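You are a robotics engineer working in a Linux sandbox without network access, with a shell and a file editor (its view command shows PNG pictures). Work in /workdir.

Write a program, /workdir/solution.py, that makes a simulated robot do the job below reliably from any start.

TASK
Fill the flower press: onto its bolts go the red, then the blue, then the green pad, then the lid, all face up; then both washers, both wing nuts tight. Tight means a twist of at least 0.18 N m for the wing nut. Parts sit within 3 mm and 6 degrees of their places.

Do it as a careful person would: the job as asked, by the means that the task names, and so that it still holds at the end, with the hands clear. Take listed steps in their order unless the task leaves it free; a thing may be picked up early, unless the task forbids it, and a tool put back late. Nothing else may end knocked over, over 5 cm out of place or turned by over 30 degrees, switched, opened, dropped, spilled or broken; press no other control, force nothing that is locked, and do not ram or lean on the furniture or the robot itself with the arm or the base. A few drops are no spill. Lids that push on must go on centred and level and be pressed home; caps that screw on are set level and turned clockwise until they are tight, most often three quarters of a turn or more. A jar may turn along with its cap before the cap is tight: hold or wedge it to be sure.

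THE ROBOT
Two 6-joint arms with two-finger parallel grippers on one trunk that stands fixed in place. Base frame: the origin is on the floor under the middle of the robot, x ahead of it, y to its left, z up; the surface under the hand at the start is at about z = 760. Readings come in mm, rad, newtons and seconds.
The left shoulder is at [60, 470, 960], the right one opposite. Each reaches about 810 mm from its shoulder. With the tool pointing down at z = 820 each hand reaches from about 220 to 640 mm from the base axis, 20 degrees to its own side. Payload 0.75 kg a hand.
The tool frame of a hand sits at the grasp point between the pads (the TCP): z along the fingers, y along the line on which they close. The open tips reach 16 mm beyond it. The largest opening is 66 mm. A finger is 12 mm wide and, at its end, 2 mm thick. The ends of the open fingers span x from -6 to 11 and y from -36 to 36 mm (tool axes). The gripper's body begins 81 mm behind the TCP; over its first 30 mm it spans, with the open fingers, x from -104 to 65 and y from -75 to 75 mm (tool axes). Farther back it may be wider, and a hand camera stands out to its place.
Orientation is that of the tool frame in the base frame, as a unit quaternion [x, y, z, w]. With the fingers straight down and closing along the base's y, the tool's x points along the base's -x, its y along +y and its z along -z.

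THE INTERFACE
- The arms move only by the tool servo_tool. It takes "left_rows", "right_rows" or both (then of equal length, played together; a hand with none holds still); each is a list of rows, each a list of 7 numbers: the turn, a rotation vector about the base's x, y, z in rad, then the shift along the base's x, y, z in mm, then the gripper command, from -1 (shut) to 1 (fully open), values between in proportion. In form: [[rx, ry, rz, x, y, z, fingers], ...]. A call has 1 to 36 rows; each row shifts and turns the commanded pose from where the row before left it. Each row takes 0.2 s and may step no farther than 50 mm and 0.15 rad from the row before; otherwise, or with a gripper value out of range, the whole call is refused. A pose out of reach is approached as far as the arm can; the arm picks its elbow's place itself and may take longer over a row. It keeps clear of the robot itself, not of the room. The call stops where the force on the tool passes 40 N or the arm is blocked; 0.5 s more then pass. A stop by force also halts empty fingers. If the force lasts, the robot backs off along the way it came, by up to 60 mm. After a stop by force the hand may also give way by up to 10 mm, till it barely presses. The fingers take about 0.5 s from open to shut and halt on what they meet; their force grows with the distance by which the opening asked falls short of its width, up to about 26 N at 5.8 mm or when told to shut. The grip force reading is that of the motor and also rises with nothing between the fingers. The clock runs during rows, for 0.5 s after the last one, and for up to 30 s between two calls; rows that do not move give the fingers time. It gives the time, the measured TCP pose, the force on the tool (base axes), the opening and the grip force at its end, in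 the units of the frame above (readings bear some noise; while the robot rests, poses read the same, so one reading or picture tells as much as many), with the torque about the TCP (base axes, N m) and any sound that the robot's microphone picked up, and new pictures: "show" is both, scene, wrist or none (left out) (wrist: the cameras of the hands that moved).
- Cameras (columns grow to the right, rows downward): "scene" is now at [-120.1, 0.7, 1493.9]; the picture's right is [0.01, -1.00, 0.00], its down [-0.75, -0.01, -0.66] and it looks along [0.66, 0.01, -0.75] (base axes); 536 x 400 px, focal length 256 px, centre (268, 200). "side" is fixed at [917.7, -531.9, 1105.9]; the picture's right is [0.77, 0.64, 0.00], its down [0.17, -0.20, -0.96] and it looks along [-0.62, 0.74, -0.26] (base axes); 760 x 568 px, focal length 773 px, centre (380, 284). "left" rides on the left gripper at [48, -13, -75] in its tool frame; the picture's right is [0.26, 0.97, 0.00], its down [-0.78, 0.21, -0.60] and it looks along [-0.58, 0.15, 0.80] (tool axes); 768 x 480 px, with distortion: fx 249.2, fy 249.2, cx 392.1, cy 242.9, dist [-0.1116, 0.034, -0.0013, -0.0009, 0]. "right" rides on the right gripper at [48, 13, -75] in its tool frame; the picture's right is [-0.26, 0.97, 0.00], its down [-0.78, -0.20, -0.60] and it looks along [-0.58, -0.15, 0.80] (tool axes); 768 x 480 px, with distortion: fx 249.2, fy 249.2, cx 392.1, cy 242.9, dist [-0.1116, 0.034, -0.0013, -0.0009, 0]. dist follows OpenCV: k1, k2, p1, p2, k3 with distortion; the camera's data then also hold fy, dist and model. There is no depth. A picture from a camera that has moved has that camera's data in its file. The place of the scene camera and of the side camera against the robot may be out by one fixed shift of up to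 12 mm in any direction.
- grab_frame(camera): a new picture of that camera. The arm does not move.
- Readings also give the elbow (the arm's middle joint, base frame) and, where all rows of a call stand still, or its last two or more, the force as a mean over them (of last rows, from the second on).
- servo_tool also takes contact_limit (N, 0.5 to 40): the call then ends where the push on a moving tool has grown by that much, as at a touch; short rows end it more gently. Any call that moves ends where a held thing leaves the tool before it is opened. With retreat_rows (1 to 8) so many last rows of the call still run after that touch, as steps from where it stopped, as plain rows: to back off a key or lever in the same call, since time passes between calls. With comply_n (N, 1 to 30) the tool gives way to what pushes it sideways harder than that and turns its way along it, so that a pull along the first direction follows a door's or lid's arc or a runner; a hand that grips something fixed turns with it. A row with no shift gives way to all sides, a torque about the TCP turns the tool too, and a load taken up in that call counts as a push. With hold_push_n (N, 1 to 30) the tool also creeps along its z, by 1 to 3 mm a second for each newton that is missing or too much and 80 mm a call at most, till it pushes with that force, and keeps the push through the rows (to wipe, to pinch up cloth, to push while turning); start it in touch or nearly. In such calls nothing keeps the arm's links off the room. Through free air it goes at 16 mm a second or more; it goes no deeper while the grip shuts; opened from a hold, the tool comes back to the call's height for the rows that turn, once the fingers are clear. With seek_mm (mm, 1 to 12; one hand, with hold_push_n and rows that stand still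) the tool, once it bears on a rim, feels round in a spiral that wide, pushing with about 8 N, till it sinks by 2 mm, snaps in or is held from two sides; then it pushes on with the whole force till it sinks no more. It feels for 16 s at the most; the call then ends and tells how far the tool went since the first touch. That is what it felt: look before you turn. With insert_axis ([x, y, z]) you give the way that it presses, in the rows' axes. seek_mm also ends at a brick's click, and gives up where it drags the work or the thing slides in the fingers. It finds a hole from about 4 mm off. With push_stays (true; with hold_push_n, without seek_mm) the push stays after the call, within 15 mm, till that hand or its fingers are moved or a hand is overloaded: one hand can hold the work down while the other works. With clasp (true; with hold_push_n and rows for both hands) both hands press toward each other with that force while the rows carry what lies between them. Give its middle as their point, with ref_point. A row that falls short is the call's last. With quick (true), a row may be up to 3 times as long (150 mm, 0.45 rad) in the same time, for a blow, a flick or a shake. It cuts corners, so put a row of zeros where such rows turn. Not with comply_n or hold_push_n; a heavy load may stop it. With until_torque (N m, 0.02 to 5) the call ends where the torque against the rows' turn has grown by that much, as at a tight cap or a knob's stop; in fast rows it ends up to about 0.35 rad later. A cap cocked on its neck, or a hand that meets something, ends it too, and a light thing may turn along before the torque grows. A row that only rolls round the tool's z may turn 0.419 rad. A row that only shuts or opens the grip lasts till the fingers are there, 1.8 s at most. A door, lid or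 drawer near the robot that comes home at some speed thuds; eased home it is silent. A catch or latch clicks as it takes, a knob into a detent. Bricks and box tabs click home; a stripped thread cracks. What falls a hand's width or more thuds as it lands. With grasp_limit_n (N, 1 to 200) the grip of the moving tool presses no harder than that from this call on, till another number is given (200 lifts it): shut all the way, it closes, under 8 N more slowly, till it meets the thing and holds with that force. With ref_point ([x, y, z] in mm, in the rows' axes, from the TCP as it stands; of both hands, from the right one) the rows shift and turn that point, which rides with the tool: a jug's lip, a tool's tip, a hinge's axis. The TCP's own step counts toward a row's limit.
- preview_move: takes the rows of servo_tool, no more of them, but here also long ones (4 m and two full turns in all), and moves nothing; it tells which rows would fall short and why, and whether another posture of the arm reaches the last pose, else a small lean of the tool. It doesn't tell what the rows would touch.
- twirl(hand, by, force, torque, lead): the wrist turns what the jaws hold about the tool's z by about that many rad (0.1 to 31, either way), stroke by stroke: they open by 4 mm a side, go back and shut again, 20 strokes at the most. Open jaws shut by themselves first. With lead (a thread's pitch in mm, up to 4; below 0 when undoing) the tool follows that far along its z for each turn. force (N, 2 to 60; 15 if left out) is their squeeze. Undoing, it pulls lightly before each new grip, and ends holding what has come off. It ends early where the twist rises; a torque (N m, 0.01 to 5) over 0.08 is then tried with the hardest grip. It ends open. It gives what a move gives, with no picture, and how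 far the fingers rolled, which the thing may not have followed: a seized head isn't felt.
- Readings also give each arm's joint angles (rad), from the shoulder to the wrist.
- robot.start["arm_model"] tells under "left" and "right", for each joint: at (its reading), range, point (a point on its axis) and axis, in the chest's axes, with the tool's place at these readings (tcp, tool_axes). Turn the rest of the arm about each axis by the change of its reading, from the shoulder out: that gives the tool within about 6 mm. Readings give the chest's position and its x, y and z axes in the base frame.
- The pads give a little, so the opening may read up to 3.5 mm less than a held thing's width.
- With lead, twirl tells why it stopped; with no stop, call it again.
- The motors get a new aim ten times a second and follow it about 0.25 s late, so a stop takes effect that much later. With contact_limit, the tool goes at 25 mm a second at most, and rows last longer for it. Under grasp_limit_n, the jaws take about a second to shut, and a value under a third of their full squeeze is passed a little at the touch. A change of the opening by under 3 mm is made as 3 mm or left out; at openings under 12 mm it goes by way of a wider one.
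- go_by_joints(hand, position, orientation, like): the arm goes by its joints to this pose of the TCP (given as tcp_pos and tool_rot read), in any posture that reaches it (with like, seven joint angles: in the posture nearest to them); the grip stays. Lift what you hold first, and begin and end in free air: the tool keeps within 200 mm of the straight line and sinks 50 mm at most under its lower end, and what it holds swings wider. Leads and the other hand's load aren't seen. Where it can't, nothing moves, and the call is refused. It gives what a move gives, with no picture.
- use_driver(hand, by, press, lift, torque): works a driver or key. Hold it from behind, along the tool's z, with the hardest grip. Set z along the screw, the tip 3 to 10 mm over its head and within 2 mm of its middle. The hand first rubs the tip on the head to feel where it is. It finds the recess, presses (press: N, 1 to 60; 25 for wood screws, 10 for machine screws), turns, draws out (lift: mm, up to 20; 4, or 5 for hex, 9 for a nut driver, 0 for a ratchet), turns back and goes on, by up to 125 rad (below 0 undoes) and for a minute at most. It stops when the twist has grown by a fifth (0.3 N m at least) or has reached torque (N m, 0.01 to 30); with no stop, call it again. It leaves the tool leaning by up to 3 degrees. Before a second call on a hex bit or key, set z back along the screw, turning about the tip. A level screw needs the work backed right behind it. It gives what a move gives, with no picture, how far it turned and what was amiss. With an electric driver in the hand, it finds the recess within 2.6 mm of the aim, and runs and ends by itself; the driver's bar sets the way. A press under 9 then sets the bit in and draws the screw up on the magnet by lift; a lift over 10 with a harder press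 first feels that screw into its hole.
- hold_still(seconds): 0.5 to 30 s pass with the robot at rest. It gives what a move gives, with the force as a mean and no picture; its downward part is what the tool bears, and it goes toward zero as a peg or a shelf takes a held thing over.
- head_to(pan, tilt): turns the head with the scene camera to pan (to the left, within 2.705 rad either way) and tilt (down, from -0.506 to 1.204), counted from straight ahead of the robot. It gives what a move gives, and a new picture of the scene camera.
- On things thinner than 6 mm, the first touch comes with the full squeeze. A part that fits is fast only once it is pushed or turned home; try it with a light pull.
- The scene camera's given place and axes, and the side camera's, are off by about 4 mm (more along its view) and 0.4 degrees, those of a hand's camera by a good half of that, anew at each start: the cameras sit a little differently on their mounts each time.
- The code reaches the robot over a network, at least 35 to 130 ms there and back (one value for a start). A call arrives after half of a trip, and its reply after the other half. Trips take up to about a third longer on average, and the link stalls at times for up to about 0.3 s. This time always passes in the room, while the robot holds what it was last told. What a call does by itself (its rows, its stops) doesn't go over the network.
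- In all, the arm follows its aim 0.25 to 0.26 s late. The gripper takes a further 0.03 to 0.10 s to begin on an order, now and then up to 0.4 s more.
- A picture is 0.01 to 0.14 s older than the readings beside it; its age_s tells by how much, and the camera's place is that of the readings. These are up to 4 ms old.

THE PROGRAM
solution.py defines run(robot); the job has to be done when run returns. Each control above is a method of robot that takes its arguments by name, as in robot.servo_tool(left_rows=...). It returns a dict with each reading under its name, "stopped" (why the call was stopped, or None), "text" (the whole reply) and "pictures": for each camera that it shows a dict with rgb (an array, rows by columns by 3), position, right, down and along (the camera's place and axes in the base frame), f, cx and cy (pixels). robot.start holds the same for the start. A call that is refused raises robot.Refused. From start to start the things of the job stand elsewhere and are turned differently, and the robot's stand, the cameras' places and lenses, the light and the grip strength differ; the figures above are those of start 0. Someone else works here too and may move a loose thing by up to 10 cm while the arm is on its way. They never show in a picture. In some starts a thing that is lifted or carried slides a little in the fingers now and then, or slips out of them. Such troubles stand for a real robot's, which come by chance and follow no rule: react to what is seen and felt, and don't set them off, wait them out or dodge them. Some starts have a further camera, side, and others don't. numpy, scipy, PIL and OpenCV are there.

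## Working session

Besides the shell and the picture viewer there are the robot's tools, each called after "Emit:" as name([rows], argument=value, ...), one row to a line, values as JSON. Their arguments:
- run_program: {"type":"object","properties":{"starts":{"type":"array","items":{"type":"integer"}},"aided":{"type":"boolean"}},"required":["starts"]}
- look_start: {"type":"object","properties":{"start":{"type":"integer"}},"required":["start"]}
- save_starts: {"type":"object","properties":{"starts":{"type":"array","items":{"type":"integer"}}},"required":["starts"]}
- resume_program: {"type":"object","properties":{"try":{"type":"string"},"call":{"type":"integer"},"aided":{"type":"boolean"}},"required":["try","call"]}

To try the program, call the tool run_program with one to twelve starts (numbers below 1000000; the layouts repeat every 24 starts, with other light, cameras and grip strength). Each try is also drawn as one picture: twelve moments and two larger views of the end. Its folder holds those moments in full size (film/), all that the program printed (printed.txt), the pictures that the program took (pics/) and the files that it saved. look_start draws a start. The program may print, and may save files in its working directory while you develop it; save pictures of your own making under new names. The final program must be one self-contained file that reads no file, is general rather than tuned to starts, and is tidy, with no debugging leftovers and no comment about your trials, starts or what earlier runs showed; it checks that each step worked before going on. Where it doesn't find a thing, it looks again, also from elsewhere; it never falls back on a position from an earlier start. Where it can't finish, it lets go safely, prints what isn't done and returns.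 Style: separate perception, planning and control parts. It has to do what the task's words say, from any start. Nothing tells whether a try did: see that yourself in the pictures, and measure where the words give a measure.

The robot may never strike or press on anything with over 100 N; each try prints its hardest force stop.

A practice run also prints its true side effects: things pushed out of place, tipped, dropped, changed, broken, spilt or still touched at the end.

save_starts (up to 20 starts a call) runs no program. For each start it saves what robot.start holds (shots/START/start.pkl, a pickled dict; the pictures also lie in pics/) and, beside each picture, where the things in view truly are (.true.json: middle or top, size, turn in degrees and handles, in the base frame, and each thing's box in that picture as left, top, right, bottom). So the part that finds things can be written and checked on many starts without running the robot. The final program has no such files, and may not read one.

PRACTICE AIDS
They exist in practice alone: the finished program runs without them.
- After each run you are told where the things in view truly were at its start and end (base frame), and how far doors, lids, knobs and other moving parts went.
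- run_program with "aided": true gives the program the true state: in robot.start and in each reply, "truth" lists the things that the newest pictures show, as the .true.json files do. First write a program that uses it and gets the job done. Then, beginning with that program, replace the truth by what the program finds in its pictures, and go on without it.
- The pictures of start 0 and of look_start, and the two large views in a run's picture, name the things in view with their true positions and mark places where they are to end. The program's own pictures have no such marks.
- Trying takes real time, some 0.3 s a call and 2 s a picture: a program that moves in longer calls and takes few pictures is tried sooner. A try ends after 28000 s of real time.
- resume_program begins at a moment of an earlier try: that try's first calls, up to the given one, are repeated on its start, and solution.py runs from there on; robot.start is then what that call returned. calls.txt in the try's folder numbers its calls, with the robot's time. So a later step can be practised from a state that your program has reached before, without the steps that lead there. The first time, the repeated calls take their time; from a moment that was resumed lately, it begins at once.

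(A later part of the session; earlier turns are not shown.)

```bash
cd /workdir; wc -l src/*.py; cat src/70_job.py
```

```text
    21 src/00_head.py
   112 src/10_geometry.py
    75 src/15_kinematics.py
   404 src/20_shapes.py
   342 src/30_pictures.py
   138 src/35_filter.py
   349 src/40_scene.py
   123 src/45_planning.py
   326 src/46_planner.py
   197 src/50_control.py
   133 src/60_looking.py
   340 src/65_handling.py
   203 src/70_job.py
  2763 total


# ======================================================================================
# The job
# ======================================================================================

class Job:
    """Each step first looks how things stand, so it can be taken up again after a setback."""

    def __init__(self, robot):
        self.hands = Hands(robot)
        self.scene, self.planner, self.arms = self.hands.scene, self.hands.planner, self.hands.arms
        self.press, self.bolts = self.scene.press, self.scene.press.shape.bolts
        self.home, self.surveys = None, itertools.count()

    def steps(self):
        scene = self.scene
        yield "find the parts", self.survey
        for slab in (*scene.pads, scene.lid):
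            yield "put the %s on" % slab.name, functools.partial(self.stack, slab)
        yield "find both washers", functools.partial(self.share_out, scene.washers)
        for side in SIDES:
            yield "put the %s washer on" % side, functools.partial(self.fit_washer, side)
        yield "find both wing nuts", functools.partial(self.share_out, scene.nuts)
        yield "stand the wing nuts up", functools.partial(self.stand_nuts, SIDES)
        for side in reversed(SIDES):
            yield "tighten the %s wing nut" % side, functools.partial(self.fasten, side)
        yield "slide the press back to its place", self.slide_home

    def survey(self):
        self.hands.survey(next(self.surveys))

    def share_out(self, parts):
        """Sort two like parts by side."""
        for part in parts:
            if part.pose is None:
                self.hands.locate(part)
        parts.sort(key=lambda part: -part.middle[1])

    def _note_home(self):
        if self.home is None:
            self.home = self.press.pose

    def _make_room(self, part, plan):
        """Slide the press out of the way of a move that `plan` can't find so far."""
        self.hands.locate(self.press)
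        self._note_home()
        move = self.planner.make_room(plan)
        if not move:
            part.sure = False
            raise Setback("no hand can get at the %s" % part.name)
        self.hands.slide_press(move)

    # ---- Pads, lid and washers

    def _sits_at(self, part, seat):
        """Does the part lie level at this point of the press?"""
        T = invert(self.press.pose) @ part.pose
        in_line = part.shape.small or abs(wrap(yaw_of(T), np.pi)) < 3 * DEG
        return np.linalg.norm(T[:3, 3] - seat) < 3 and tilt_of(T) < 5 * DEG and in_line

    def _fit(self, move, bolts, catch):
        hands, arm = self.hands, move.arm
        seat = invert(self.press.pose) @ move.goal
        hands.pick(move)
        next(hands.landings(arm, shifted(seat, UP * (BOLT_TOP - seat[2, 3])), bolts, catch, 3.0))
        hands.lower_load(arm, seat)
        hands.let_go(arm)
        move.part.sure = self.scene.track(hands.look(arm), move.part)
        if not self._sits_at(move.part, seat[:3, 3]):
            move.part.sure = self.press.sure = False

    def _fill(self, part, seat, turns, grips_for, bolts, catch, relay):
        """Get the part to its seat on the press; `relay` plans a move that brings it nearer first."""
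        def direct():
            goals = turned_goals(self.press.pose @ pose(seat), turns)
            return tilt_of(part.pose) < 35 * DEG and self.planner.choose(self.arms.values(), part, grips_for, goals)

        for attempt in range(6):
            self.hands.locate(part)
            self.hands.locate(self.press)
            if self._sits_at(part, seat):
                part.lose(None)
                return
            move = direct()
            detour = (not move or move.cost > 4 + 3 * attempt) and relay()
            if detour and (not move or detour.cost + 2 < move.cost):
                self.hands.carry(detour)
            elif move:
                self._fit(move, bolts, catch)
            else:
                self._make_room(part, lambda: direct() or relay())
        raise Setback("the %s doesn't sit in its place" % part.name)

    def stack(self, slab):
        self._fill(slab, UP * self.press.shape.height, 2, stacking_grips, self.bolts.values(), 1.6,
                   lambda: self.planner.relay_slab(slab))
        self.press.shape.add_slab(slab.shape)

    def fit_washer(self, side):
        washer, bolt = self.scene.washers[SIDES.index(side)], self.bolts[side]
        user = min(self.arms.values(), key=lambda arm: flat_distance(apply(self.press.pose, bolt.foot), arm.kin.shoulder))
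        self._fill(washer, bolt.foot + UP * bolt.seat, 24, upright_grips, [bolt], 0.55,
                   lambda: self.planner.relay(washer, user))
        bolt.add_washer()

    # ---- Wing nuts

    def _nut_for(self, side):
        return self.scene.nuts[SIDES.index(side)]

    def _hub_move(self, side):
        nut = self._nut_for(side)
        return self.planner.choose([self.arms[side]], nut, hub_grips, [Goal(nut.pose, 0)])

    def _stands_ready(self, side):
        """Is the nut upright, where its hand can take it from straight above, and out of the press's way?"""
        nut = self._nut_for(side)
        self.hands.locate(nut)
        return tilt_of(nut.pose) < 10 * DEG and self.planner.waiting_room(nut.middle, self.arms[side]) > 26 and self._hub_move(side)

    def stand_nuts(self, sides):
        def relay():
            return next(filter(None, (self.planner.relay(self._nut_for(side), self.arms[side]) for side in sides)), None)

        for _ in range(9):
            sides = [side for side in sides if not self._stands_ready(side)]
            if not sides:
                return
            move = relay()
            if move:
                self.hands.carry(move)
            else:
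                self._make_room(self._nut_for(sides[0]), relay)
        raise Setback("a wing nut won't stand")

    def _hold_press_for(self, worker, bolt):
        """The other hand slides the press into the worker's reach and holds it there."""
        planner, holder = self.planner, self.planner.other(worker)
        self._note_home()
        move = planner.choose([holder], self.press, functools.partial(press_grips, bolt=bolt),
                              planner.press_goals(worker, bolt, self.home))
        if not move:
            raise Setback("the press is out of the %s hand's reach" % holder.side)
        self.hands.hold_press(move)

    def fasten(self, side):
        hands, arm, bolt, nut = self.hands, self.arms[side], self.bolts[side], self._nut_for(side)
        hands.locate(self.press)
        hands.locate(nut)
        on_press = invert(self.press.pose) @ nut.pose
        if flat_distance(on_press[:3, 3], bolt.foot) < 4 and tilt_of(on_press) < 15 * DEG:
            self._hold_press_for(arm, bolt)
            hands.return_to_nut(arm, nut, self.press.pose @ on_press)
        else:
            self.stand_nuts([side])
            self._hold_press_for(arm, bolt)
            move = self._hub_move(side)
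            if not move:
                raise Setback("the hand can't get at the wing nut")
            hands.pick(move)
            hands.start_nut(arm, bolt)
        if not any(hands.turn_nut(arm, nut, TABLE_Z + bolt.seat) for _ in range(22)):
            raise Setback("the wing nut doesn't get tight")
        nut.lose(None)
        bolt.add_nut()
        hands.free_hands()

    def slide_home(self):
        for _ in range(3):
            self.hands.locate(self.press)
            step = step_between(self.press.pose, self.home)
            if np.linalg.norm(step[:2]) < 12 and abs(step[5]) < 8 * DEG:
                return
            move = self.planner.slide([Goal(nudged(self.press.pose, step * share), 15 * (1 - share))
                                       for share in (1, 0.9, 0.75, 0.5)])
            if move:
                self.hands.slide_press(move)
        if flat_distance(self.press.pose[:3, 3], self.home[:3, 3]) > 35:
            raise Setback("the press can't be slid back")


def persist(robot, hands, name, step):
    """Try a step a few times, with the hands freed after each setback."""
    for _ in range(7):
        try:
            step()
            return True
        except (Setback, robot.Refused, np.linalg.LinAlgError) as setback:
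            print("Setback in '%s': %s" % (name, setback))
            hands.recover()
    return False


def run(robot):
    job = Job(robot)
    steps = list(job.steps())
    while steps and persist(robot, job.hands, *steps[0]):
        steps.pop(0)
    for arm in job.arms.values():
        with contextlib.suppress(Setback):
            job.hands.park(arm)
    print("Not done: " + "; ".join(name for name, _ in steps) if steps else "The press is filled and both wing nuts are tight.")
```

```bash
cd /workdir; cat src/65_handling.py
```

```text
# ======================================================================================
# Control 3: handling
# ======================================================================================

NUT_SINKS, PITCH = 2.7, 1.0         # how far a nut drops over its bolt before the thread begins
TIGHT_READING = 0.33                # N m at the wrist: the 0.18 asked for, the joint's friction and a margin


class HoleSearch:
    """Where a bolt may be from where it was seen, given the places at which a part has failed to drop over it."""

    def __init__(self, catch):
        steps = np.arange(-25, 26) * catch / 5
        self.catch, self.offsets = catch, np.dstack(np.meshgrid(steps, steps, [0.0]))
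        distance = np.linalg.norm(self.offsets, axis=2) / catch
        self.belief = np.exp(-0.5 * distance ** 2) + 0.03 * np.exp(-0.1 * distance ** 2)

    def best(self):
        return self.offsets.reshape(-1, 3)[ndimage.gaussian_filter(self.belief, 3).argmax()]

    def rule_out(self, offset):
        self.belief *= 1 - 0.85 * np.exp(-(flat_distance(self.offsets, offset) / self.catch) ** 4)


class Hands(Lookout):
    """Picks things up, sets them down, puts them over the bolts and turns the nuts."""

    def __init__(self, robot):
        super().__init__(robot)
        self.attempt = None

    def pick(self, move):
        arm, part = move.arm, move.part
        self.attempt = Attempt(arm, part, move.grip.tool[:3, 2], move.goal[:3, 3])
        self.travel(arm, move.grip.above(55))
        arm.open_to(max(move.grip.opening, 44))
        self.scene.estimator.loosen_height(arm.side)
        part.sure = False
        for height in (55, 20, 35):
            self.go_straight(arm, move.grip.above(height), 90)
            if self.scene.track(self.look(arm), part) and height < 55:
                break
        else:
            raise Setback("the %s is no longer where it was" % part.name)
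        grip = move.grip
        arm.open_to(grip.opening)
        self._lower_around(arm, grip)
        if not arm.shut_on(grip.widths):
            raise Setback("the fingers missed the %s" % part.name)
        hold = invert(arm.tool) @ part.pose
        across = apply(hold, part.shape.hull)[:, 1]
        arm.load = Load(part, shifted(hold, -Y_AXIS * (across.min() + across.max()) / 2), grip, part.pose)
        part.lose(part.middle)

    def _lower_around(self, arm, grip):
        for height, lift in ((12, 2.5), (0, 0.7)):
            self.go_straight(arm, grip.above(height), 40, learn=bool(height))
            if arm.settle(grip.above(height), FINGERTIP, 0.7 + height / 12, lift, tries=5) > 4 + height / 4:
                raise Setback("the %s hand is held up" % arm.side)
        if grip.bear:
            arm.bear_down(grip.bear)

    @staticmethod
    def check_load(arm):
        if not arm.holds(arm.load.grip.widths):
            raise Setback("the %s has slipped" % arm.load.part.name)

    def let_go(self, arm):
        """Open and rise. The part is expected where it was held."""
        load, arm.load = arm.load, None
        self.scene.estimator.put(load.part, arm.tool @ load.hold, spread(1.5, 1.5, 0.02, 0.03))
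        arm.open_to(load.grip.opening)
        self.go_straight(arm, shifted(arm.tool, UP * 45), learn=False)

    def _lay_flat(self, arm):
        """Lower the upper end of a slab that stands on the other end, as far as the hand can. It swivels in the fingers."""
        slab, start, path = arm.load.part, arm.tool, []
        corners = apply(start @ arm.load.hold, slab.shape.hull)
        lever = apply(start, FINGERTIP) - corners[np.argsort(corners[:, 2])[:2]].mean(0)
        for angle in np.arange(4 * DEG, np.arcsin(unit(lever)[2]) - 4 * DEG, 4 * DEG):
            tool = shifted(start, turn(unit(np.cross(UP, lever)) * angle) @ lever - lever)
            if np.isinf(self.planner.strain(arm, tool) + self.planner.crowding(arm, tool, SLAB_OPENING, slab)):
                break
            path.append(self.planner.joints(arm, tool))
        if path:
            arm.glide(path, speed=40, learn=False)

    def put_down(self, arm, goal):
        """How the part has come to rest remains to be seen."""
        part, tool = arm.load.part, goal @ invert(arm.load.hold)
        self.travel(arm, shifted(tool, UP * 10))
        self.check_load(arm)
        self.go_straight(arm, shifted(tool, UP * 1.5), 25)
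        arm.settle(shifted(tool, UP * 1.5), FINGERTIP, 3, 1.2, 0.05, tries=3)
        arm.bear_down(1.5)
        if not part.shape.small and abs(goal[2, 0]) > 0.8:
            self._lay_flat(arm)
        self.let_go(arm)
        part.lose(self.scene.spot_under(part.middle))

    def carry(self, move):
        self.pick(move)
        self.put_down(move.arm, move.goal)

    def _put_back(self, arm):
        """Set the load down as it lay or, if the hand can't do that, as the hand stood."""
        load = arm.load
        if self.planner.best_goal(arm, load.part, load.hold, load.grip.opening, [Goal(load.origin, 0)]):
            self.put_down(arm, load.origin)
        else:
            now, before = (apply(T, load.part.shape.hull)[:, 2].min() for T in (load.grip.tool @ load.hold, load.origin))
            self.put_down(arm, shifted(load.grip.tool @ load.hold, UP * max(before - now, 0)))

    def _free(self, arm):
        if arm.load and arm.opening < 1:
            arm.load.part.lose(self.scene.spot_under(apply(arm.tool, FINGERTIP)))
            arm.load = None
        if arm.load and arm.load.origin is not None:
            with contextlib.suppress(Setback):
                self._put_back(arm)
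        if arm.load:
            self.let_go(arm)
        elif apply(arm.tool, FINGERTIP)[2] < OVERHEAD:
            arm.open_to(min(max(arm.fingers, arm.opening + 14), FULL_OPENING))
            self.go_straight(arm, shifted(arm.tool, UP * 50), learn=False)

    def free_hands(self):
        """Put back what is carried, let go of all else and rise clear."""
        for arm in self.arms.values():
            with contextlib.suppress(Setback):
                if not arm.holds_press:
                    self._free(arm)
        with contextlib.suppress(Setback):
            self.release_press()

    def recover(self):
        """After a setback: note what has failed, and free the hands."""
        if self.attempt:
            self.planner.failures.append(self.attempt)
        self.attempt = None
        self.free_hands()

    # ---- Over the bolts

    def _see_load(self, arm, view):
        """Measure the load's pose in the hand; returns whether it has slid."""
        self.check_load(arm)
        load = arm.load
        hold, slid = self.scene.held_pose(view, load.part.shape, load.expected)
        if hold is None:
            raise Setback("the %s can't be made out in the fingers" % load.part.name)
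        load.hold, load.expected = hold, hold if slid else load.expected
        tipped = angle_between((load.grip.tool @ hold)[:3, 2], load.origin[:3, 2])
        if tipped > (7 if load.part in self.scene.nuts else 15) * DEG:
            raise Setback("the %s has tipped in the fingers" % load.part.name)
        return slid

    def _tool_for(self, arm, place, shift):
        """The tool's pose that has the load at `place` in the frame of the press, then shifted."""
        return shifted(self.scene.press.pose @ place @ invert(arm.load.hold), shift)

    def _see_bolts(self, arm, place, bolts):
        scene, press = self.scene, self.scene.press
        points = apply(press.pose, [point + rim for bolt in bolts for point in (bolt.tip, bolt.foot + UP * bolt.seat)
                                    for rim in 6 * circle(4)])
        scene.estimator.loosen(press, spread(0.5, 0.05, 0.001, 0.004))
        scene.estimator.loosen_height(arm.side)
        peeks = self.planner.peeks(arm, self.cameras[arm.side], self._tool_for(arm, place, UP * 11), points)
        self.travel(arm, peeks[0])
        seen = False
        for tool in peeks:
            self.go_straight(arm, tool, 90)
            view = self.look(arm)
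            self._see_load(arm, view)
            seen = scene.track(view, press)
            seen |= any([scene.track_bolt(view, bolt) for bolt in bolts])
        if not seen:
            press.sure = False
            raise Setback("the press is no longer where it was")

    def _touch_down(self, arm, tool, catch, depth):
        """Bring the load just over its place and bear down. Returns how far from there it landed."""
        point = arm.load.hold[:3, 3]
        self.go_straight(arm, shifted(tool, UP * 6), learn=False)
        arc = arm.shoulder_arc(point)[0]
        spin = 0.03 if arm.load.part.shape.small else 0.005
        arm.settle(shifted(tool, arc * 3.5), point, catch, 1.4, spin, tries=4)
        height = -arm.miss(tool, point)[2]
        arm.settle(shifted(tool, arc * height), point, 0.4 * catch, 1.0, spin)
        landing = -arm.miss(tool, point)[:3]
        arm.bear_down(landing[2] + depth)
        return landing - arc * landing[2]

    def depth_on(self, arm, bolts):
        """How far the load's underside is below the tips of the bolts, at the least."""
        return apply(invert(arm.tool @ arm.load.hold) @ self.scene.press.pose, [bolt.tip for bolt in bolts])[:, 2].min()

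    def landings(self, arm, place, bolts, catch, enough):
        """Try to get the load's holes over the bolts, and yield whenever it has sunk by `enough`.
        At `place` its underside is level with their tips; it drops over them from up to `catch` off."""
        search, depths, sunk = HoleSearch(catch), [0.0], False
        for attempt in range(12):
            if sunk or attempt % 4 == 0:
                self._see_bolts(arm, place, bolts)
            offset, level = search.best(), np.clip(np.median(depths), -2.5, 1.5)
            tool = self._tool_for(arm, place, offset - UP * level)
            search.rule_out(offset + self._touch_down(arm, tool, catch, enough + 6))
            if self._see_load(arm, self.look(arm)):
                search = HoleSearch(catch)
            depths.append(self.depth_on(arm, bolts))
            sunk = depths[-1] > level + enough
            if sunk:
                yield
            self.go_straight(arm, shifted(arm.tool, UP * 8), 30, learn=False)
        raise Setback("the %s won't go over the bolt" % arm.load.part.name)

    def lower_load(self, arm, seat):
        """Down along the bolts until the load, or the fingertips under it, are at `seat` in the frame of the press."""
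        tips = apply(invert(arm.load.hold), finger_corners(FINGER_CUTS[:1], 0, 0))[:, 2].min()
        seat = shifted(seat, UP * max(-tips, 0))
        step = -arm.miss(self._tool_for(arm, seat, 0), arm.load.hold[:3, 3])[:3] * [0.5, 0.5, 1]
        for _ in range(3):
            self.go_straight(arm, shifted(arm.tool, -step), 25, learn=False)
            self.check_load(arm)
            step = -arm.miss(self._tool_for(arm, seat, 0), arm.load.hold[:3, 3])[2] * UP
            if step[2] < 1.8:
                return
        if step[2] > 5:
            raise Setback("the %s sticks on the bolts" % arm.load.part.name)

    # ---- The press

    def hold_press(self, move):
        """Grip the base, slide it to the move's goal and hold it down there."""
        arm, press = move.arm, self.scene.press
        self.pick(move)
        hold, arm.load, arm.holds_press = arm.load.hold, None, True
        self._note_press(arm.tool @ hold)
        tool = move.goal @ invert(press.pose) @ arm.tool
        if flat_distance(tool[:3, 3], arm.tool[:3, 3]) > 3:
            self.go_straight(arm, tool, 50, learn=False)
            arm.settle(tool, FINGERTIP, 3, 3, 0.03, tries=2)
        self.go_straight(arm, shifted(arm.tool, -UP * 8), 20, learn=False)
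        self._note_press(arm.tool @ hold)

    def _note_press(self, T):
        self.scene.estimator.put(self.scene.press, level_pose(*T[:2, 3], TABLE_Z, yaw_of(T)), spread(1.2, 0.2, 0.005, 0.012))

    def release_press(self):
        for arm in (arm for arm in self.arms.values() if arm.holds_press):
            arm.holds_press = False
            arm.follow([arm.q], learn=False)
            arm.open_to(SLAB_OPENING)
            self.go_straight(arm, shifted(arm.tool, UP * 60), learn=False)
            self._note_press(self.scene.press.pose)
            self.scene.press.sure = self.scene.track(self.look(arm), self.scene.press)

    def slide_press(self, move):
        self.hold_press(move)
        self.release_press()

    # ---- Turning a nut

    def _turn(self, arm, tool, hub, end, step, push):
        """Turn the gripped nut clockwise until the last joint is at `end` or the nut is tight. Returns whether it is."""
        angle, firm = end - arm.wrist, 0
        path = self.planner.stroke(arm, shifted(tool, -UP * push), hub, angle)
        arm.load.origin = None
        for piece in np.array_split(path, min(int(abs(angle) / step) + 1, len(path))):
            arm.follow(list(piece), learn=False, rest=False)
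            self.check_load(arm)
            firm = firm + 1 if arm.torque[2] > TIGHT_READING - 0.04 else 0
            if arm.torque[2] > TIGHT_READING and (firm > 1 or arm.twist > TIGHT_READING):
                return True
        return False

    def _release_nut(self, arm, z):
        """Relax the wrist, open, and note where the nut is on its bolt."""
        arm.follow([arm.q], learn=False, rest=False)
        nut, T = arm.load.part, arm.tool @ arm.load.hold
        arm.load = None
        self.scene.estimator.put(nut, level_pose(*T[:2, 3], z, yaw_of(T)), spread(1.0, 0.3, 0.01, 0.08))
        arm.open_to(Nut.size + 14)

    def _is_on_bolt(self, arm):
        """Nudge the held nut both ways along the press: on the bolt it can't move against the hand that holds the press."""
        tool, along, places = shifted(arm.tool, -UP * 3), self.scene.press.pose[:3, 0], []
        for shift in (4.5, -4.5, 0):
            self.go_straight(arm, shifted(tool, along * shift), 25, learn=False)
            places.append((arm.tool - self.planner.other(arm).tool)[:3, 3] @ along)
        self.check_load(arm)
        return places[0] - places[1] < 3

    def start_nut(self, arm, bolt):
        """Put the held nut over the bolt and turn it as far as the wrist goes, so that the thread takes."""
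        tip, origin = apply(self.scene.press.pose, bolt.tip), arm.load.origin
        tool = hub_tool(tip, self.planner.azimuth_at(arm, tip, WRIST_TURN - 20 * DEG))
        place = invert(self.scene.press.pose) @ level_pose(*tip, yaw_of(tool @ arm.load.hold))
        for _ in self.landings(arm, place, [bolt], 0.55, NUT_SINKS / 3):
            angle = arm.wrist + WRIST_TURN
            self._turn(arm, arm.tool, (arm.tool @ arm.load.hold)[:3, 3], -WRIST_TURN, 7.0, 4.0)
            if self._is_on_bolt(arm):
                self._release_nut(arm, tip[2] - NUT_SINKS - PITCH * angle / (2 * np.pi))
                return
            arm.load.origin = origin

    def _over_nut(self, arm, nut):
        """The tool's pose at which a stroke begins."""
        hub = nut.pose[:3, 3]
        middle = self.planner.azimuth_at(arm, hub, STROKE_END[arm.side] + 110 * DEG)
        return hub_tool(hub, middle + wrap(yaw_of(nut.pose) - middle, np.pi))

    def return_to_nut(self, arm, nut, T):
        """Lower the open hand around a nut that is already on its bolt, at about the pose T."""
        self.scene.estimator.put(nut, T, spread(1.5, 0.5, 0.02, 0.1))
        self.travel(arm, shifted(self._over_nut(arm, nut), UP * 30))
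        arm.open_to(Nut.size + 14)
        if not self.scene.track(self.look(arm), nut):
            nut.sure = False
            raise Setback("the wing nut is no longer on its bolt")
        self.go_straight(arm, self._over_nut(arm, nut), 40)

    def turn_nut(self, arm, nut, seat):
        """One stroke: turn the open hand back, grip the hub and turn on. Returns whether the nut is tight."""
        start = self.planner.joints(arm, self._over_nut(arm, nut))
        back = self.planner.stroke(arm, self._over_nut(arm, nut), nut.pose[:3, 3], arm.wrist - arm.kin.sense * start[5])
        arm.follow(back[-2::-1] + [start])
        nut.sure = False
        self.scene.track(self.look(arm), nut)
        tool, hub = self._over_nut(arm, nut), nut.pose[:3, 3]
        grip = Grip(tool, Nut.size + 14, held_widths(Nut.width), 0)
        if arm.settle(tool, FINGERTIP, 0.8, 1.2, 0.06, tries=5) > 4 or not arm.shut_on(grip.widths):
            raise Setback("the fingers missed the nut's hub")
        arm.load = Load(nut, invert(tool) @ nut.pose, grip, None)
        before, near_seat = arm.wrist, hub[2] < seat + 1.3
        tight = self._turn(arm, tool, hub, STROKE_END[arm.side], 0.45 if near_seat else 7.0, 1.0)
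        self._release_nut(arm, max(seat, hub[2] - PITCH * (before - arm.wrist) / (2 * np.pi)))
        return tight and hub[2] < seat + 2
```

```bash
cd /workdir; cat src/00_head.py src/40_scene.py src/35_filter.py
```

```text
"""Fill the flower press: three pads, the lid, two washers and two tight wing nuts.

Parts of this file: geometry, perception, planning, control and the job's steps.
Lengths are in mm and angles in rad; poses are 4 x 4 matrices in the robot's base frame.
"""
import contextlib
import functools
import itertools
from collections import namedtuple

import cv2
import numpy as np
from scipy import ndimage
from scipy.optimize import least_squares
from scipy.spatial import cKDTree
from scipy.spatial.transform import Rotation


class Setback(Exception):
    """A step didn't work out as planned."""



# ======================================================================================
# Perception 4: finding the parts and keeping track of them
# ======================================================================================

AREA_LOW, AREA_CELLS, AREA_CELL = np.array([190.0, -480.0]), (200, 320), 3.0
AREA = np.dstack([*np.meshgrid(*(low + AREA_CELL * np.arange(n) for low, n in zip(AREA_LOW, AREA_CELLS)), indexing="ij"),
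                  np.full(AREA_CELLS, TABLE_Z)])
VIEW_PLAY = spread(0.6, 0.6, 0.004, 0.004)      # how well two views agree once the arms' errors are known

Match = namedtuple("Match", "support pose covariance")
NO_MATCH = Match(0.0, None, None)


def area_cells(points):
    index = ((points[:, :2] - AREA_LOW) / AREA_CELL).round().astype(int)
    return tuple(np.clip(index, 0, np.array(AREA_CELLS) - 1).T)


def gaps_to(points, obstacles):
    """About how far each point is from the nearest of the (shape, pose) pairs."""
    return np.min([shape.gap(apply(invert(T), points)) for shape, T in obstacles], 0)


def convincing(view, shape, sighting, blockers):
    """Polished steel mirrors its surroundings, so its colour proves nothing."""
    return (sighting.support > shape.least_support and sighting.amount > shape.least_amount
            and (shape.colour in (None, "steel") or view.colour_share(shape, sighting.pose, blockers) > 0.4))


class Scene:
    """The parts and the table. A part has no pose while it is lost, carried or built into the press."""

    def __init__(self, kinematics, cameras):
        self.estimator = Estimator(kinematics, cameras)
        self.press, self.lid = Part("press", Press()), Part("lid", Slab("wood"))
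        self.pads = [Part(colour + " pad", Slab(colour)) for colour in ("red", "blue", "green")]
        self.washers = [Part("washer", Washer()) for _ in SIDES]
        self.nuts = [Part("wing nut", Nut()) for _ in SIDES]
        self.rack = None
        self.bare_votes, self.table = np.zeros(AREA_CELLS), np.ones(AREA_CELLS, bool)

    def forget(self):
        for part in self.known():
            part.lose(None)
        self.rack, self.bare_votes[:], self.table[:] = None, 0, True
        self.estimator.forget_arms()

    def known(self, but=None):
        parts = self.press, self.lid, *self.pads, *self.washers, *self.nuts
        return [part for part in parts if part.pose is not None and part is not but]

    def things(self, but=None):
        return [(part.shape, part.pose) for part in self.known(but)]

    def obstacles(self, but=None):
        return self.things(but) + [(Stand(), np.eye(4))] + [(Rack(), self.rack)] * (self.rack is not None)

    def blockers(self, view, but=None):
        return self.things(but) + view.in_the_way

    # ---- The table

    def _area_plan(self, view, z, but=None):
        """Colours of the work area at the heights z, and which cells the view shows well and clear of known parts."""
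        rgb, shown = view.plan(AREA_LOW, AREA_CELLS, AREA_CELL, z)
        shown &= flat_distance(AREA, view.eye) < 1.3 * (view.eye[2] - z)
        rays = (AREA + np.multiply.outer(z - TABLE_Z, UP))[shown] - view.eye
        shown[shown] = view.sees(view.eye + rays * (1 - 6 / rays[:, 2:]), self.blockers(view, but))
        return rgb / view.white, shown

    def note_table(self, view):
        rgb, shown = self._area_plan(view, TABLE_Z)
        bare = (rgb.min(2) > 0.55) & (rgb.min(2) > 0.8 * rgb.max(2))
        self.bare_votes += shown * np.where(bare, 1.0, -1.5)

    def distance_to_things(self, but=None):
        return gaps_to(AREA.reshape(-1, 3) + UP * 5, self.obstacles(but)).reshape(AREA_CELLS)

    def _floor_heights(self):
        """For each cell of the area: the height of the table, or of the press or the rack on it."""
        heights, points = np.full(AREA_CELLS, TABLE_Z), AREA.reshape(-1, 3) + UP * 3
        for solid, T in ((Rack.solids[0], self.rack), (self.press.shape.stack, self.press.pose)):
            if T is not None:
                heights[gaps_to(points, [(solid, T)]).reshape(AREA_CELLS) < 0] = TABLE_Z + solid.depth[2]
        return heights

    def map_table(self, views):
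        """Find the part of the table top that holds nothing but the things of the job."""
        for view in views:
            self.note_table(view)
        plain = ndimage.binary_opening((self.bare_votes > 0) | (self.distance_to_things() < 16), iterations=2)
        regions, _ = ndimage.label(plain)
        self.table = regions == regions[area_cells(self.press.middle[None])]

    def surface_under(self, point):
        """Height of the surface at a point, and whether a small part there might lean on something."""
        column = np.append(point[:2], 0) + np.outer(np.arange(TABLE_Z + 0.5, TABLE_Z + BOLT_TOP), UP)
        gaps = gaps_to(column, [(shape, T) for shape, T in self.obstacles() if not shape.small])
        z = np.max(column[gaps < 0, 2] + 0.5, initial=TABLE_Z)
        return z, bool((gaps[column[:, 2] > z + 3] < np.minimum(column[column[:, 2] > z + 3, 2] - z - 1, 12)).any())

    def spot_under(self, point):
        """Where to look for what has been let go of at a point."""
        return np.append(point[:2], self.surface_under(point)[0] + 7)

    # ---- Finding a part

    def _spots(self, views, part):
        """Places whose colour or contrast suits the part, the likeliest first."""
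        shape, small = part.shape, part.shape.small
        z = self._floor_heights() + 7 if small else np.full(AREA_CELLS, TABLE_Z + shape.height + 6)
        total, count = np.zeros(AREA_CELLS), np.zeros(AREA_CELLS)
        for view in views:
            rgb, shown = self._area_plan(view, z, part)
            mass = likeness(shape.colour, rgb)
            if shape.colour == "steel":
                coarse = np.clip(rgb * 180, 0, 255).astype(np.uint8)
                around = cv2.medianBlur(coarse, 21).astype(float)
                mass *= ramp(np.abs(coarse - around).max(2) / (around.max(2) + 40), 0.04, 0.14)
            total += mass * shown
            count += shown
        mass, cells = total / (count + 0.1), shape.size / AREA_CELL
        if shape.colour == "wood":
            mass = ndimage.grey_opening(mass, 5)
        merit = near = ndimage.gaussian_filter(mass, 0.17 * cells)
        peaks = (near == ndimage.maximum_filter(near, int(0.6 * cells))) & (near > 0.1)
        if small:
            ring = (circle(16)[:, :2] * 0.75 * cells).round().astype(int)
            merit = near / (0.12 + np.sort([np.roll(near, step, (0, 1)) for step in ring], 0)[-4:].mean(0))
        merit = merit * (0.2 + ndimage.binary_erosion(ndimage.binary_fill_holes(self.table), iterations=6))
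        return np.column_stack([AREA[peaks][:, :2], z[peaks]])[np.argsort(-merit[peaks])]

    def _guesses(self, view, part, point, radius):
        """Poses, each with its covariance, in which the part might lie near the point."""
        shape = part.shape
        if part is self.press:
            floors, play = [TABLE_Z], 0
        elif self.rack is None:
            floors, play = [RACK_Z], 0
        elif isinstance(shape, Slab):
            floors, play = [TABLE_Z + 2, RACK_Z, RACK_Z + 12], spread(2, 6, 0.12, 0)
        else:
            z, leaning = self.surface_under(point)
            floors, play = [z], spread(0, 2, 0.15, 0) * leaning
        return [(T, shape.freedom(T) + play) for z in floors for T in match_poses(
            view, shape, [shifted(T, np.append(point[:2], z)) for T in shape.rests()], radius, 3 + 3 * (part in self.nuts))]

    def _views_of(self, views, part, points):
        """The views that show most of these points, the nearest first."""
        showing = [view for view in views if view.sees(points, self.blockers(view, part)).mean() > 0.45
                   and np.linalg.norm(points.mean(0) - view.eye) < 380]
        return sorted(showing, key=lambda view: np.linalg.norm(points.mean(0) - view.eye) / view.sees(points).mean() ** 2)

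    def _match(self, views, part, T, covariance):
        """Fit one pose to several views."""
        supports = []
        for view in views:
            blockers = self.blockers(view, part)
            sighting = best_sighting(view, part.shape, [T], covariance + VIEW_PLAY, blockers)
            if convincing(view, part.shape, sighting, blockers):
                rows, values = sighting.equations()
                S = rows @ (covariance + VIEW_PLAY) @ rows.T + np.eye(6)
                gain = np.linalg.solve(S, rows @ covariance).T
                T = nudged(T, gain @ (values + rows @ step_between(T, view.pose @ sighting.in_camera)))
                covariance = covariance - gain @ S @ gain.T
                supports.append(sighting.support)
            elif not supports:
                break
            else:
                supports.append(min(sighting.support, 0.8 * part.shape.least_support))
        return Match(sum(supports) / (len(views) + 0.2), T, covariance)

    def _is_another(self, part, point):
        """Does a known part of the same colour lie at this point?"""
        return any(other.shape.colour == part.shape.colour and flat_distance(other.middle, point) < min(0.6 * part.shape.size, 35)
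                   for other in self.known(part))

    def _has_room(self, part, T):
        """Could the part be at T, given the other things?"""
        core = apply(T, part.shape.face - UP * part.shape.height / 2)
        return (not self._is_another(part, apply(T, part.shape.middle)) and core[:, 2].min() > TABLE_Z - 6
                and np.median(gaps_to(core, self.obstacles(part))) > 0)

    def _face_checked(self, views, slab, T):
        """The pose T or, if the print shows that the other side is the top, the one turned over."""
        votes = []
        for candidate in (T, slab.shape.turned_over(T)):
            shares = [view.print_share(slab.shape, candidate, self.blockers(view, slab)) for view in views]
            votes.append((max((share for share in shares if share is not None), default=slab.shape.least_print), candidate))
        return max(votes, key=lambda vote: vote[0])[1]

    def _best_match(self, views, part, point, radius, belief=()):
        """Look for the part near a point, also starting from the (pose, covariance) pairs in `belief`."""
        shape, is_slab = part.shape, isinstance(part.shape, Slab)
        views = self._views_of(views, part, point + circle(12) * min(0.5 * shape.size, 50))[:4]

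        def better(best, views, guesses):
            matches = (self._match(views, part, *guess) for guess in guesses)
            return max([best] + [match for match in matches if self._has_room(part, match.pose)], key=lambda match: match.support)

        best = better(NO_MATCH, views, belief)
        orders = [views[first:] + views[:first] for first in range(len(views))]
        for tries, order in enumerate(orders):
            if best.support < shape.sure_support - 0.04 * tries:
                best = better(best, order, self._guesses(order[0], part, point, radius))
        if is_slab and best.support < shape.sure_support - 0.06:
            guesses = [(T, spread(2.5, 3, 0.08, 0.04)) for T in tumbled_poses(views, shape, point)]
            for order in orders:
                best = better(best, order, guesses)
        return best._replace(pose=self._face_checked(views, part, best.pose)) if is_slab and best.support else best

    def _accept(self, part, match, enough):
        if match.support > enough:
            self.estimator.put(part, match.pose, match.covariance + spread(0.8, 0, 0, 0.004))
        part.sure = match.support > enough
        return part.sure

    def identify(self, views, part, point):
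        """Do these close views show the part near the point?"""
        shape, belief = part.shape, []
        if part.pose is not None:
            belief = [(part.pose, self.estimator.cov[part.slot, part.slot] + shape.freedom(part.pose))]
        part.lose(point)
        return self._accept(part, self._best_match(views, part, point, 10 + 0.4 * shape.size, belief),
                            (shape.least_support + shape.sure_support) / 2)

    def search(self, views, part):
        """Look for the part all over the views. Unless it is found beyond doubt, returns the likeliest spots."""
        spots = []
        for spot in [spot for spot in self._spots(views, part) if not self._is_another(part, spot)][:5]:
            match = self._best_match(views, part, spot, 0.45 * part.shape.size)
            if self._accept(part, match, part.shape.sure_support):
                return []
            if match.support > part.shape.least_support + 0.04:
                spots.append((match.support, apply(match.pose, part.shape.middle)))
            else:
                spots.append((0, spot))
        return [spot for _, spot in sorted(spots, key=lambda entry: -entry[0])]

    # ---- Tracking in the newest view

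    def _follow(self, view, part, shape, play):
        blockers = self.blockers(view, part)
        if view.expected_edges(shape, part.pose, blockers).weight.sum() < shape.least_amount:
            return None
        doubt = self.estimator.doubt(part.pose[:3, 3], part) + spread(play, play / 2, play / 200, play / 100)
        guesses, sideways = [part.pose], np.sqrt(doubt[0, 0] + doubt[1, 1])
        vague = sideways > 2.5 and shape.colour
        if vague:
            turns = np.arange(-4, 5) * 5 / max(shape.size, 60)
            guesses += match_poses(view, shape, [nudged(part.pose, np.eye(6)[5] * a) for a in turns], 4 * sideways, 2)
        sighting = best_sighting(view, shape, guesses, doubt, blockers)
        if vague and sighting.support < shape.sure_support - 0.04:
            return None
        return sighting if convincing(view, shape, sighting, blockers) else None

    def track(self, view, part):
        """Refine the part's pose; False if the view doesn't show it there."""
        sighting = self._follow(view, part, part.shape, 1.0)
        layered = part is self.press and part.shape.height > BASE_HEIGHT
        return bool(sighting) and self.estimator.absorb(part, sighting, 0.8 if layered else 0.08)

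    def track_bolt(self, view, bolt):
        sighting = self._follow(view, self.press, bolt, 0.5)
        distance = np.linalg.norm(apply(self.press.pose, bolt.tip) - view.eye)     # from afar, its glints pass for edges
        return bool(sighting) and self.estimator.absorb(self.press, sighting, 0.15 + ramp(distance, 130, 180))

    def held_pose(self, view, shape, expected):
        """The pose of a held part in the tool's frame, or None, and whether it has slid from the expected one."""
        own = View(view.raw, view.camera, None, None)
        own.pose, own.clear = view.camera.mount, view.clear
        firm = best_sighting(own, shape, [expected], np.diag([0.8, 0.25, 0.6, 0.02, 0.03, 0.03]) ** 2)
        if firm.support < shape.least_support + 0.2:
            pitch = 8 / shape.size
            starts = [nudged(expected, np.array([x, 0, z, 0, angle, 0]))
                      for x, z, angle in itertools.product((-4, 0, 4), (0, 3), (-2 * pitch, -pitch, 0, pitch, 2 * pitch))]
            loose = best_sighting(own, shape, starts, np.diag([3, 0.4, 2, 0.06, pitch, 0.06]) ** 2)
            if loose.support > max(firm.support + 0.12, 0.8 * shape.least_support):
                return loose.pose, True
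        return (firm.pose if firm.support > 0.8 * shape.least_support else None), False

    # ---- The first look around, while the arms' errors are still unknown

    def _discover(self, view, part):
        shape, blockers = part.shape, self.blockers(view, part)
        for spot in self._spots([view], part)[:2]:
            for T, freedom in self._guesses(view, part, spot, 80):
                if view.colour_share(shape, T, blockers) < 0.4 or view.sees(apply(T, shape.face), blockers).mean() < 0.7:
                    continue
                sighting = best_sighting(view, shape, [T], self.estimator.doubt(T[:3, 3]) + freedom, blockers)
                if sighting.support > 0.58 and sighting.support_of("hole", "bolt") > 0.5:
                    found = level_pose(*sighting.pose[:2, 3], T[2, 3], yaw_of(sighting.pose))
                    self.estimator.put(part, found, spread(50, 0.2, 0.002, 0.3))
                    if self.estimator.absorb(part, sighting):
                        return
                    part.pose = None

    def study(self, view):
        """Learn the arm's errors from the pads and the press in a view. Until the rack is placed, add new ones."""
        self.estimator.begin(view)
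        marks = *self.pads, self.press
        known = [part for part in marks if part.pose is not None and np.linalg.norm(part.middle - view.eye) < 330]
        amounts = {part: view.expected_edges(part.shape, part.pose).weight.sum() for part in known}
        view.agreements = [self.track(view, part) for part in sorted(known, key=amounts.get, reverse=True) if amounts[part] > 90]
        for part in marks:
            if part.pose is None and self.rack is None:
                self._discover(view, part)
        return view

    def _pads_on(self, rack):
        return [pad for pad in self.pads if pad.pose is not None and flat_distance(apply(rack, Rack.places), pad.middle).min() < 8
                and abs(wrap(yaw_of(pad.pose) - yaw_of(rack), np.pi)) < 3 * DEG]

    def _place_rack(self, views):
        """Under as many pads as can be; where that leaves a choice, its edges decide."""
        options = [level_pose(*apply(pad.pose, -place)[:2], TABLE_Z, yaw_of(pad.pose))
                   for pad in self.pads if pad.pose is not None for place in Rack.places]
        most = max(len(self._pads_on(T)) for T in options)
        self.rack = max((T for T in options if len(self._pads_on(T)) == most), key=lambda T: sum(
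            sighting.support * sighting.amount
            for sighting in (Sighting(view, Rack(), T, T, spread(2, 0.5, 0.004, 0.01), self.blockers(view)) for view in views)))

    def restudy(self, views):
        """Go over the views afresh, now that the arms' errors are about known, with the press and the pads on the rack
        as marks of known height. Returns whether the views of each arm mostly agree."""
        for view in views:
            self.estimator.begin(view)
        self._place_rack(views[::3])
        self.estimator.doubt_arms()
        for side in SIDES:
            self.estimator.absorb_fingers([view for view in views if view.side == side])
        marks = *self._pads_on(self.rack), self.press
        for part in self.known():
            if part in marks:
                z = TABLE_Z if part is self.press else RACK_Z
                self.estimator.put(part, level_pose(*part.pose[:2, 3], z, yaw_of(part.pose)), spread(20, 0.15, 0.002, 0.1))
                part.sure = True
            else:
                part.lose(part.middle)
        for view in views:
            self.study(view)
        self.estimator.anchor(self.press)
        for view in views:
            self.estimator.begin(view)
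        self._place_rack(views[::3])
        return all(np.mean([False] + [agrees for view in views if view.side == side for agrees in view.agreements]) > 0.55
                   for side in SIDES)

# ======================================================================================
# Perception 3: one Kalman filter for the arms' errors and the places of the parts
# ======================================================================================

SIDES = ("left", "right")


class Part:
    """A thing of the job and where it is believed to be. `trail` is where to look first once it has no pose."""

    def __init__(self, name, shape, T=None):
        self.name, self.shape, self.pose, self.slot = name, shape, T, None
        self.sure, self.trail = False, None

    @property
    def middle(self):
        return apply(self.pose, self.shape.middle)

    def lose(self, trail):
        self.pose, self.sure, self.trail = None, False, trail


class Estimator:
    """The state holds the small error of the newest view, then for each arm its joint offsets,
    the shift of its stand and its camera's mount, and then the pose of each part."""

    VIEW_ERROR = spread(0.25, 0.25, 0.0012, 0.0012)
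    ARM_ERROR = np.array([0.009] * 3 + [0.04] * 3 + [6, 6, 3] + [3] * 3 + [0.005] * 3)

    def __init__(self, kinematics, cameras):
        self.kinematics, self.cameras, self.parts = kinematics, cameras, []
        self.cov = np.zeros((36, 36))
        self.view, self.view_error = None, np.zeros(6)
        self.doubt_arms()

    def doubt_arms(self):
        self._restart(slice(6, 36), np.diag(np.tile(self.ARM_ERROR, 2) ** 2))

    def forget_arms(self):
        for kinematics in self.kinematics.values():
            kinematics.offsets[:], kinematics.stand[:] = 0, 0
        self.doubt_arms()

    def _restart(self, slot, covariance):
        self.cov[slot], self.cov[:, slot] = 0, 0
        self.cov[slot, slot] = covariance

    def begin(self, view):
        self.view, self.view_error = view, np.zeros(6)
        self._restart(slice(0, 6), self.VIEW_ERROR)
        self._place_view()

    def _place_view(self):
        view = self.view
        view.pose = nudged(self.kinematics[view.side].tool(view.q) @ view.camera.mount, self.view_error)

    def put(self, part, T, covariance):
        """Forget what was known of the part's place and start from this one."""
        if part.slot is None:
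            part.slot = slice(len(self.cov), len(self.cov) + 6)
            self.cov = np.pad(self.cov, (0, 6))
            self.parts.append(part)
        part.pose = T
        self._restart(part.slot, covariance)

    def loosen(self, part, covariance):
        self.cov[part.slot, part.slot] += covariance

    def loosen_height(self, side):
        """An arm bends differently in each posture, which its readings don't show."""
        z = 14 + 15 * SIDES.index(side)
        self.cov[z, z] += 0.8 ** 2

    def _apparent_step(self, point, part=None):
        """How a pose at this point seems to move in the newest view as the state changes."""
        view = self.view
        kinematics, first = self.kinematics[view.side], 6 + 15 * SIDES.index(view.side)
        J = np.eye(6, len(self.cov))
        J[:, first:first + 15] = np.hstack([kinematics.jacobian(view.q, view.eye), np.eye(6, 3),
                                            np.kron(np.eye(2), kinematics.tool(view.q)[:3, :3])])
        J = -carried_step(point - view.eye) @ J
        if part is not None:
            J[:, part.slot] = np.eye(6)
        return J

    def doubt(self, point, part=None):
        """Covariance, as the newest view has it, of the part's pose or of a known pose at this point."""
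        J = self._apparent_step(point, part)
        return J @ self.cov @ J.T

    def absorb(self, part, sighting, play=0.08):
        """Take in a sighting from the newest view, unless it contradicts what is known.
        The edges seen may lie off the part's model by `play`."""
        rows, values = sighting.equations()
        H = rows @ self._apparent_step(part.pose[:3, 3], part)
        residual = values + rows @ step_between(part.pose, self.view.pose @ sighting.in_camera)
        angle = 2 * play / part.shape.size
        S = H @ self.cov @ H.T + np.eye(6) + rows @ spread(play, play, 2 * angle, angle) @ rows.T
        credible = residual @ np.linalg.solve(S, residual) < 60
        if credible:
            self._update(H, residual, S)
        return credible

    def anchor(self, part):
        """Pictures can't tell where the whole scene lies on the floor: take the part's present place as exact."""
        H = np.eye(len(self.cov))[part.slot][[0, 1, 5]]
        self._update(H, np.zeros(3), H @ self.cov @ H.T)

    def absorb_fingers(self, views):
        """Measure a camera's mount against the fully open fingers in its views."""
        camera, first = views[0].camera, 15 + 15 * SIDES.index(views[0].side)
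        sighting = finger_sighting(camera, np.array([view.raw for view in views]))
        if sighting.support < 0.8:
            raise Setback("the %s fingers don't show clearly" % camera.side)
        rows, values = sighting.equations()
        H = -rows @ carried_step(-camera.mount[:3, 3]) @ np.eye(6, len(self.cov), first)
        self._update(H, values + rows @ step_between(np.eye(4), camera.mount @ sighting.in_camera),
                     H @ self.cov @ H.T + np.eye(6) + rows @ spread(0.15, 0.3, 0.002, 0.002) @ rows.T)
        for view in views:
            view.clear = camera.clear_pixels(FULL_OPENING)

    def _update(self, H, residual, S):
        gain = np.linalg.solve(S, H @ self.cov).T
        self.cov -= gain @ S @ gain.T
        self.cov = (self.cov + self.cov.T) / 2
        step = gain @ residual
        self.view_error += step[:6]
        for side, change in zip(SIDES, step[6:36].reshape(2, 15)):
            self.kinematics[side].offsets += change[:6]
            self.kinematics[side].stand += change[6:9]
            self.cameras[side].mount = nudged(self.cameras[side].mount, change[9:])
        for known in self.parts:
            if known.pose is not None:
                known.pose = nudged(known.pose, step[known.slot])
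        if self.view:
            self._place_view()
```

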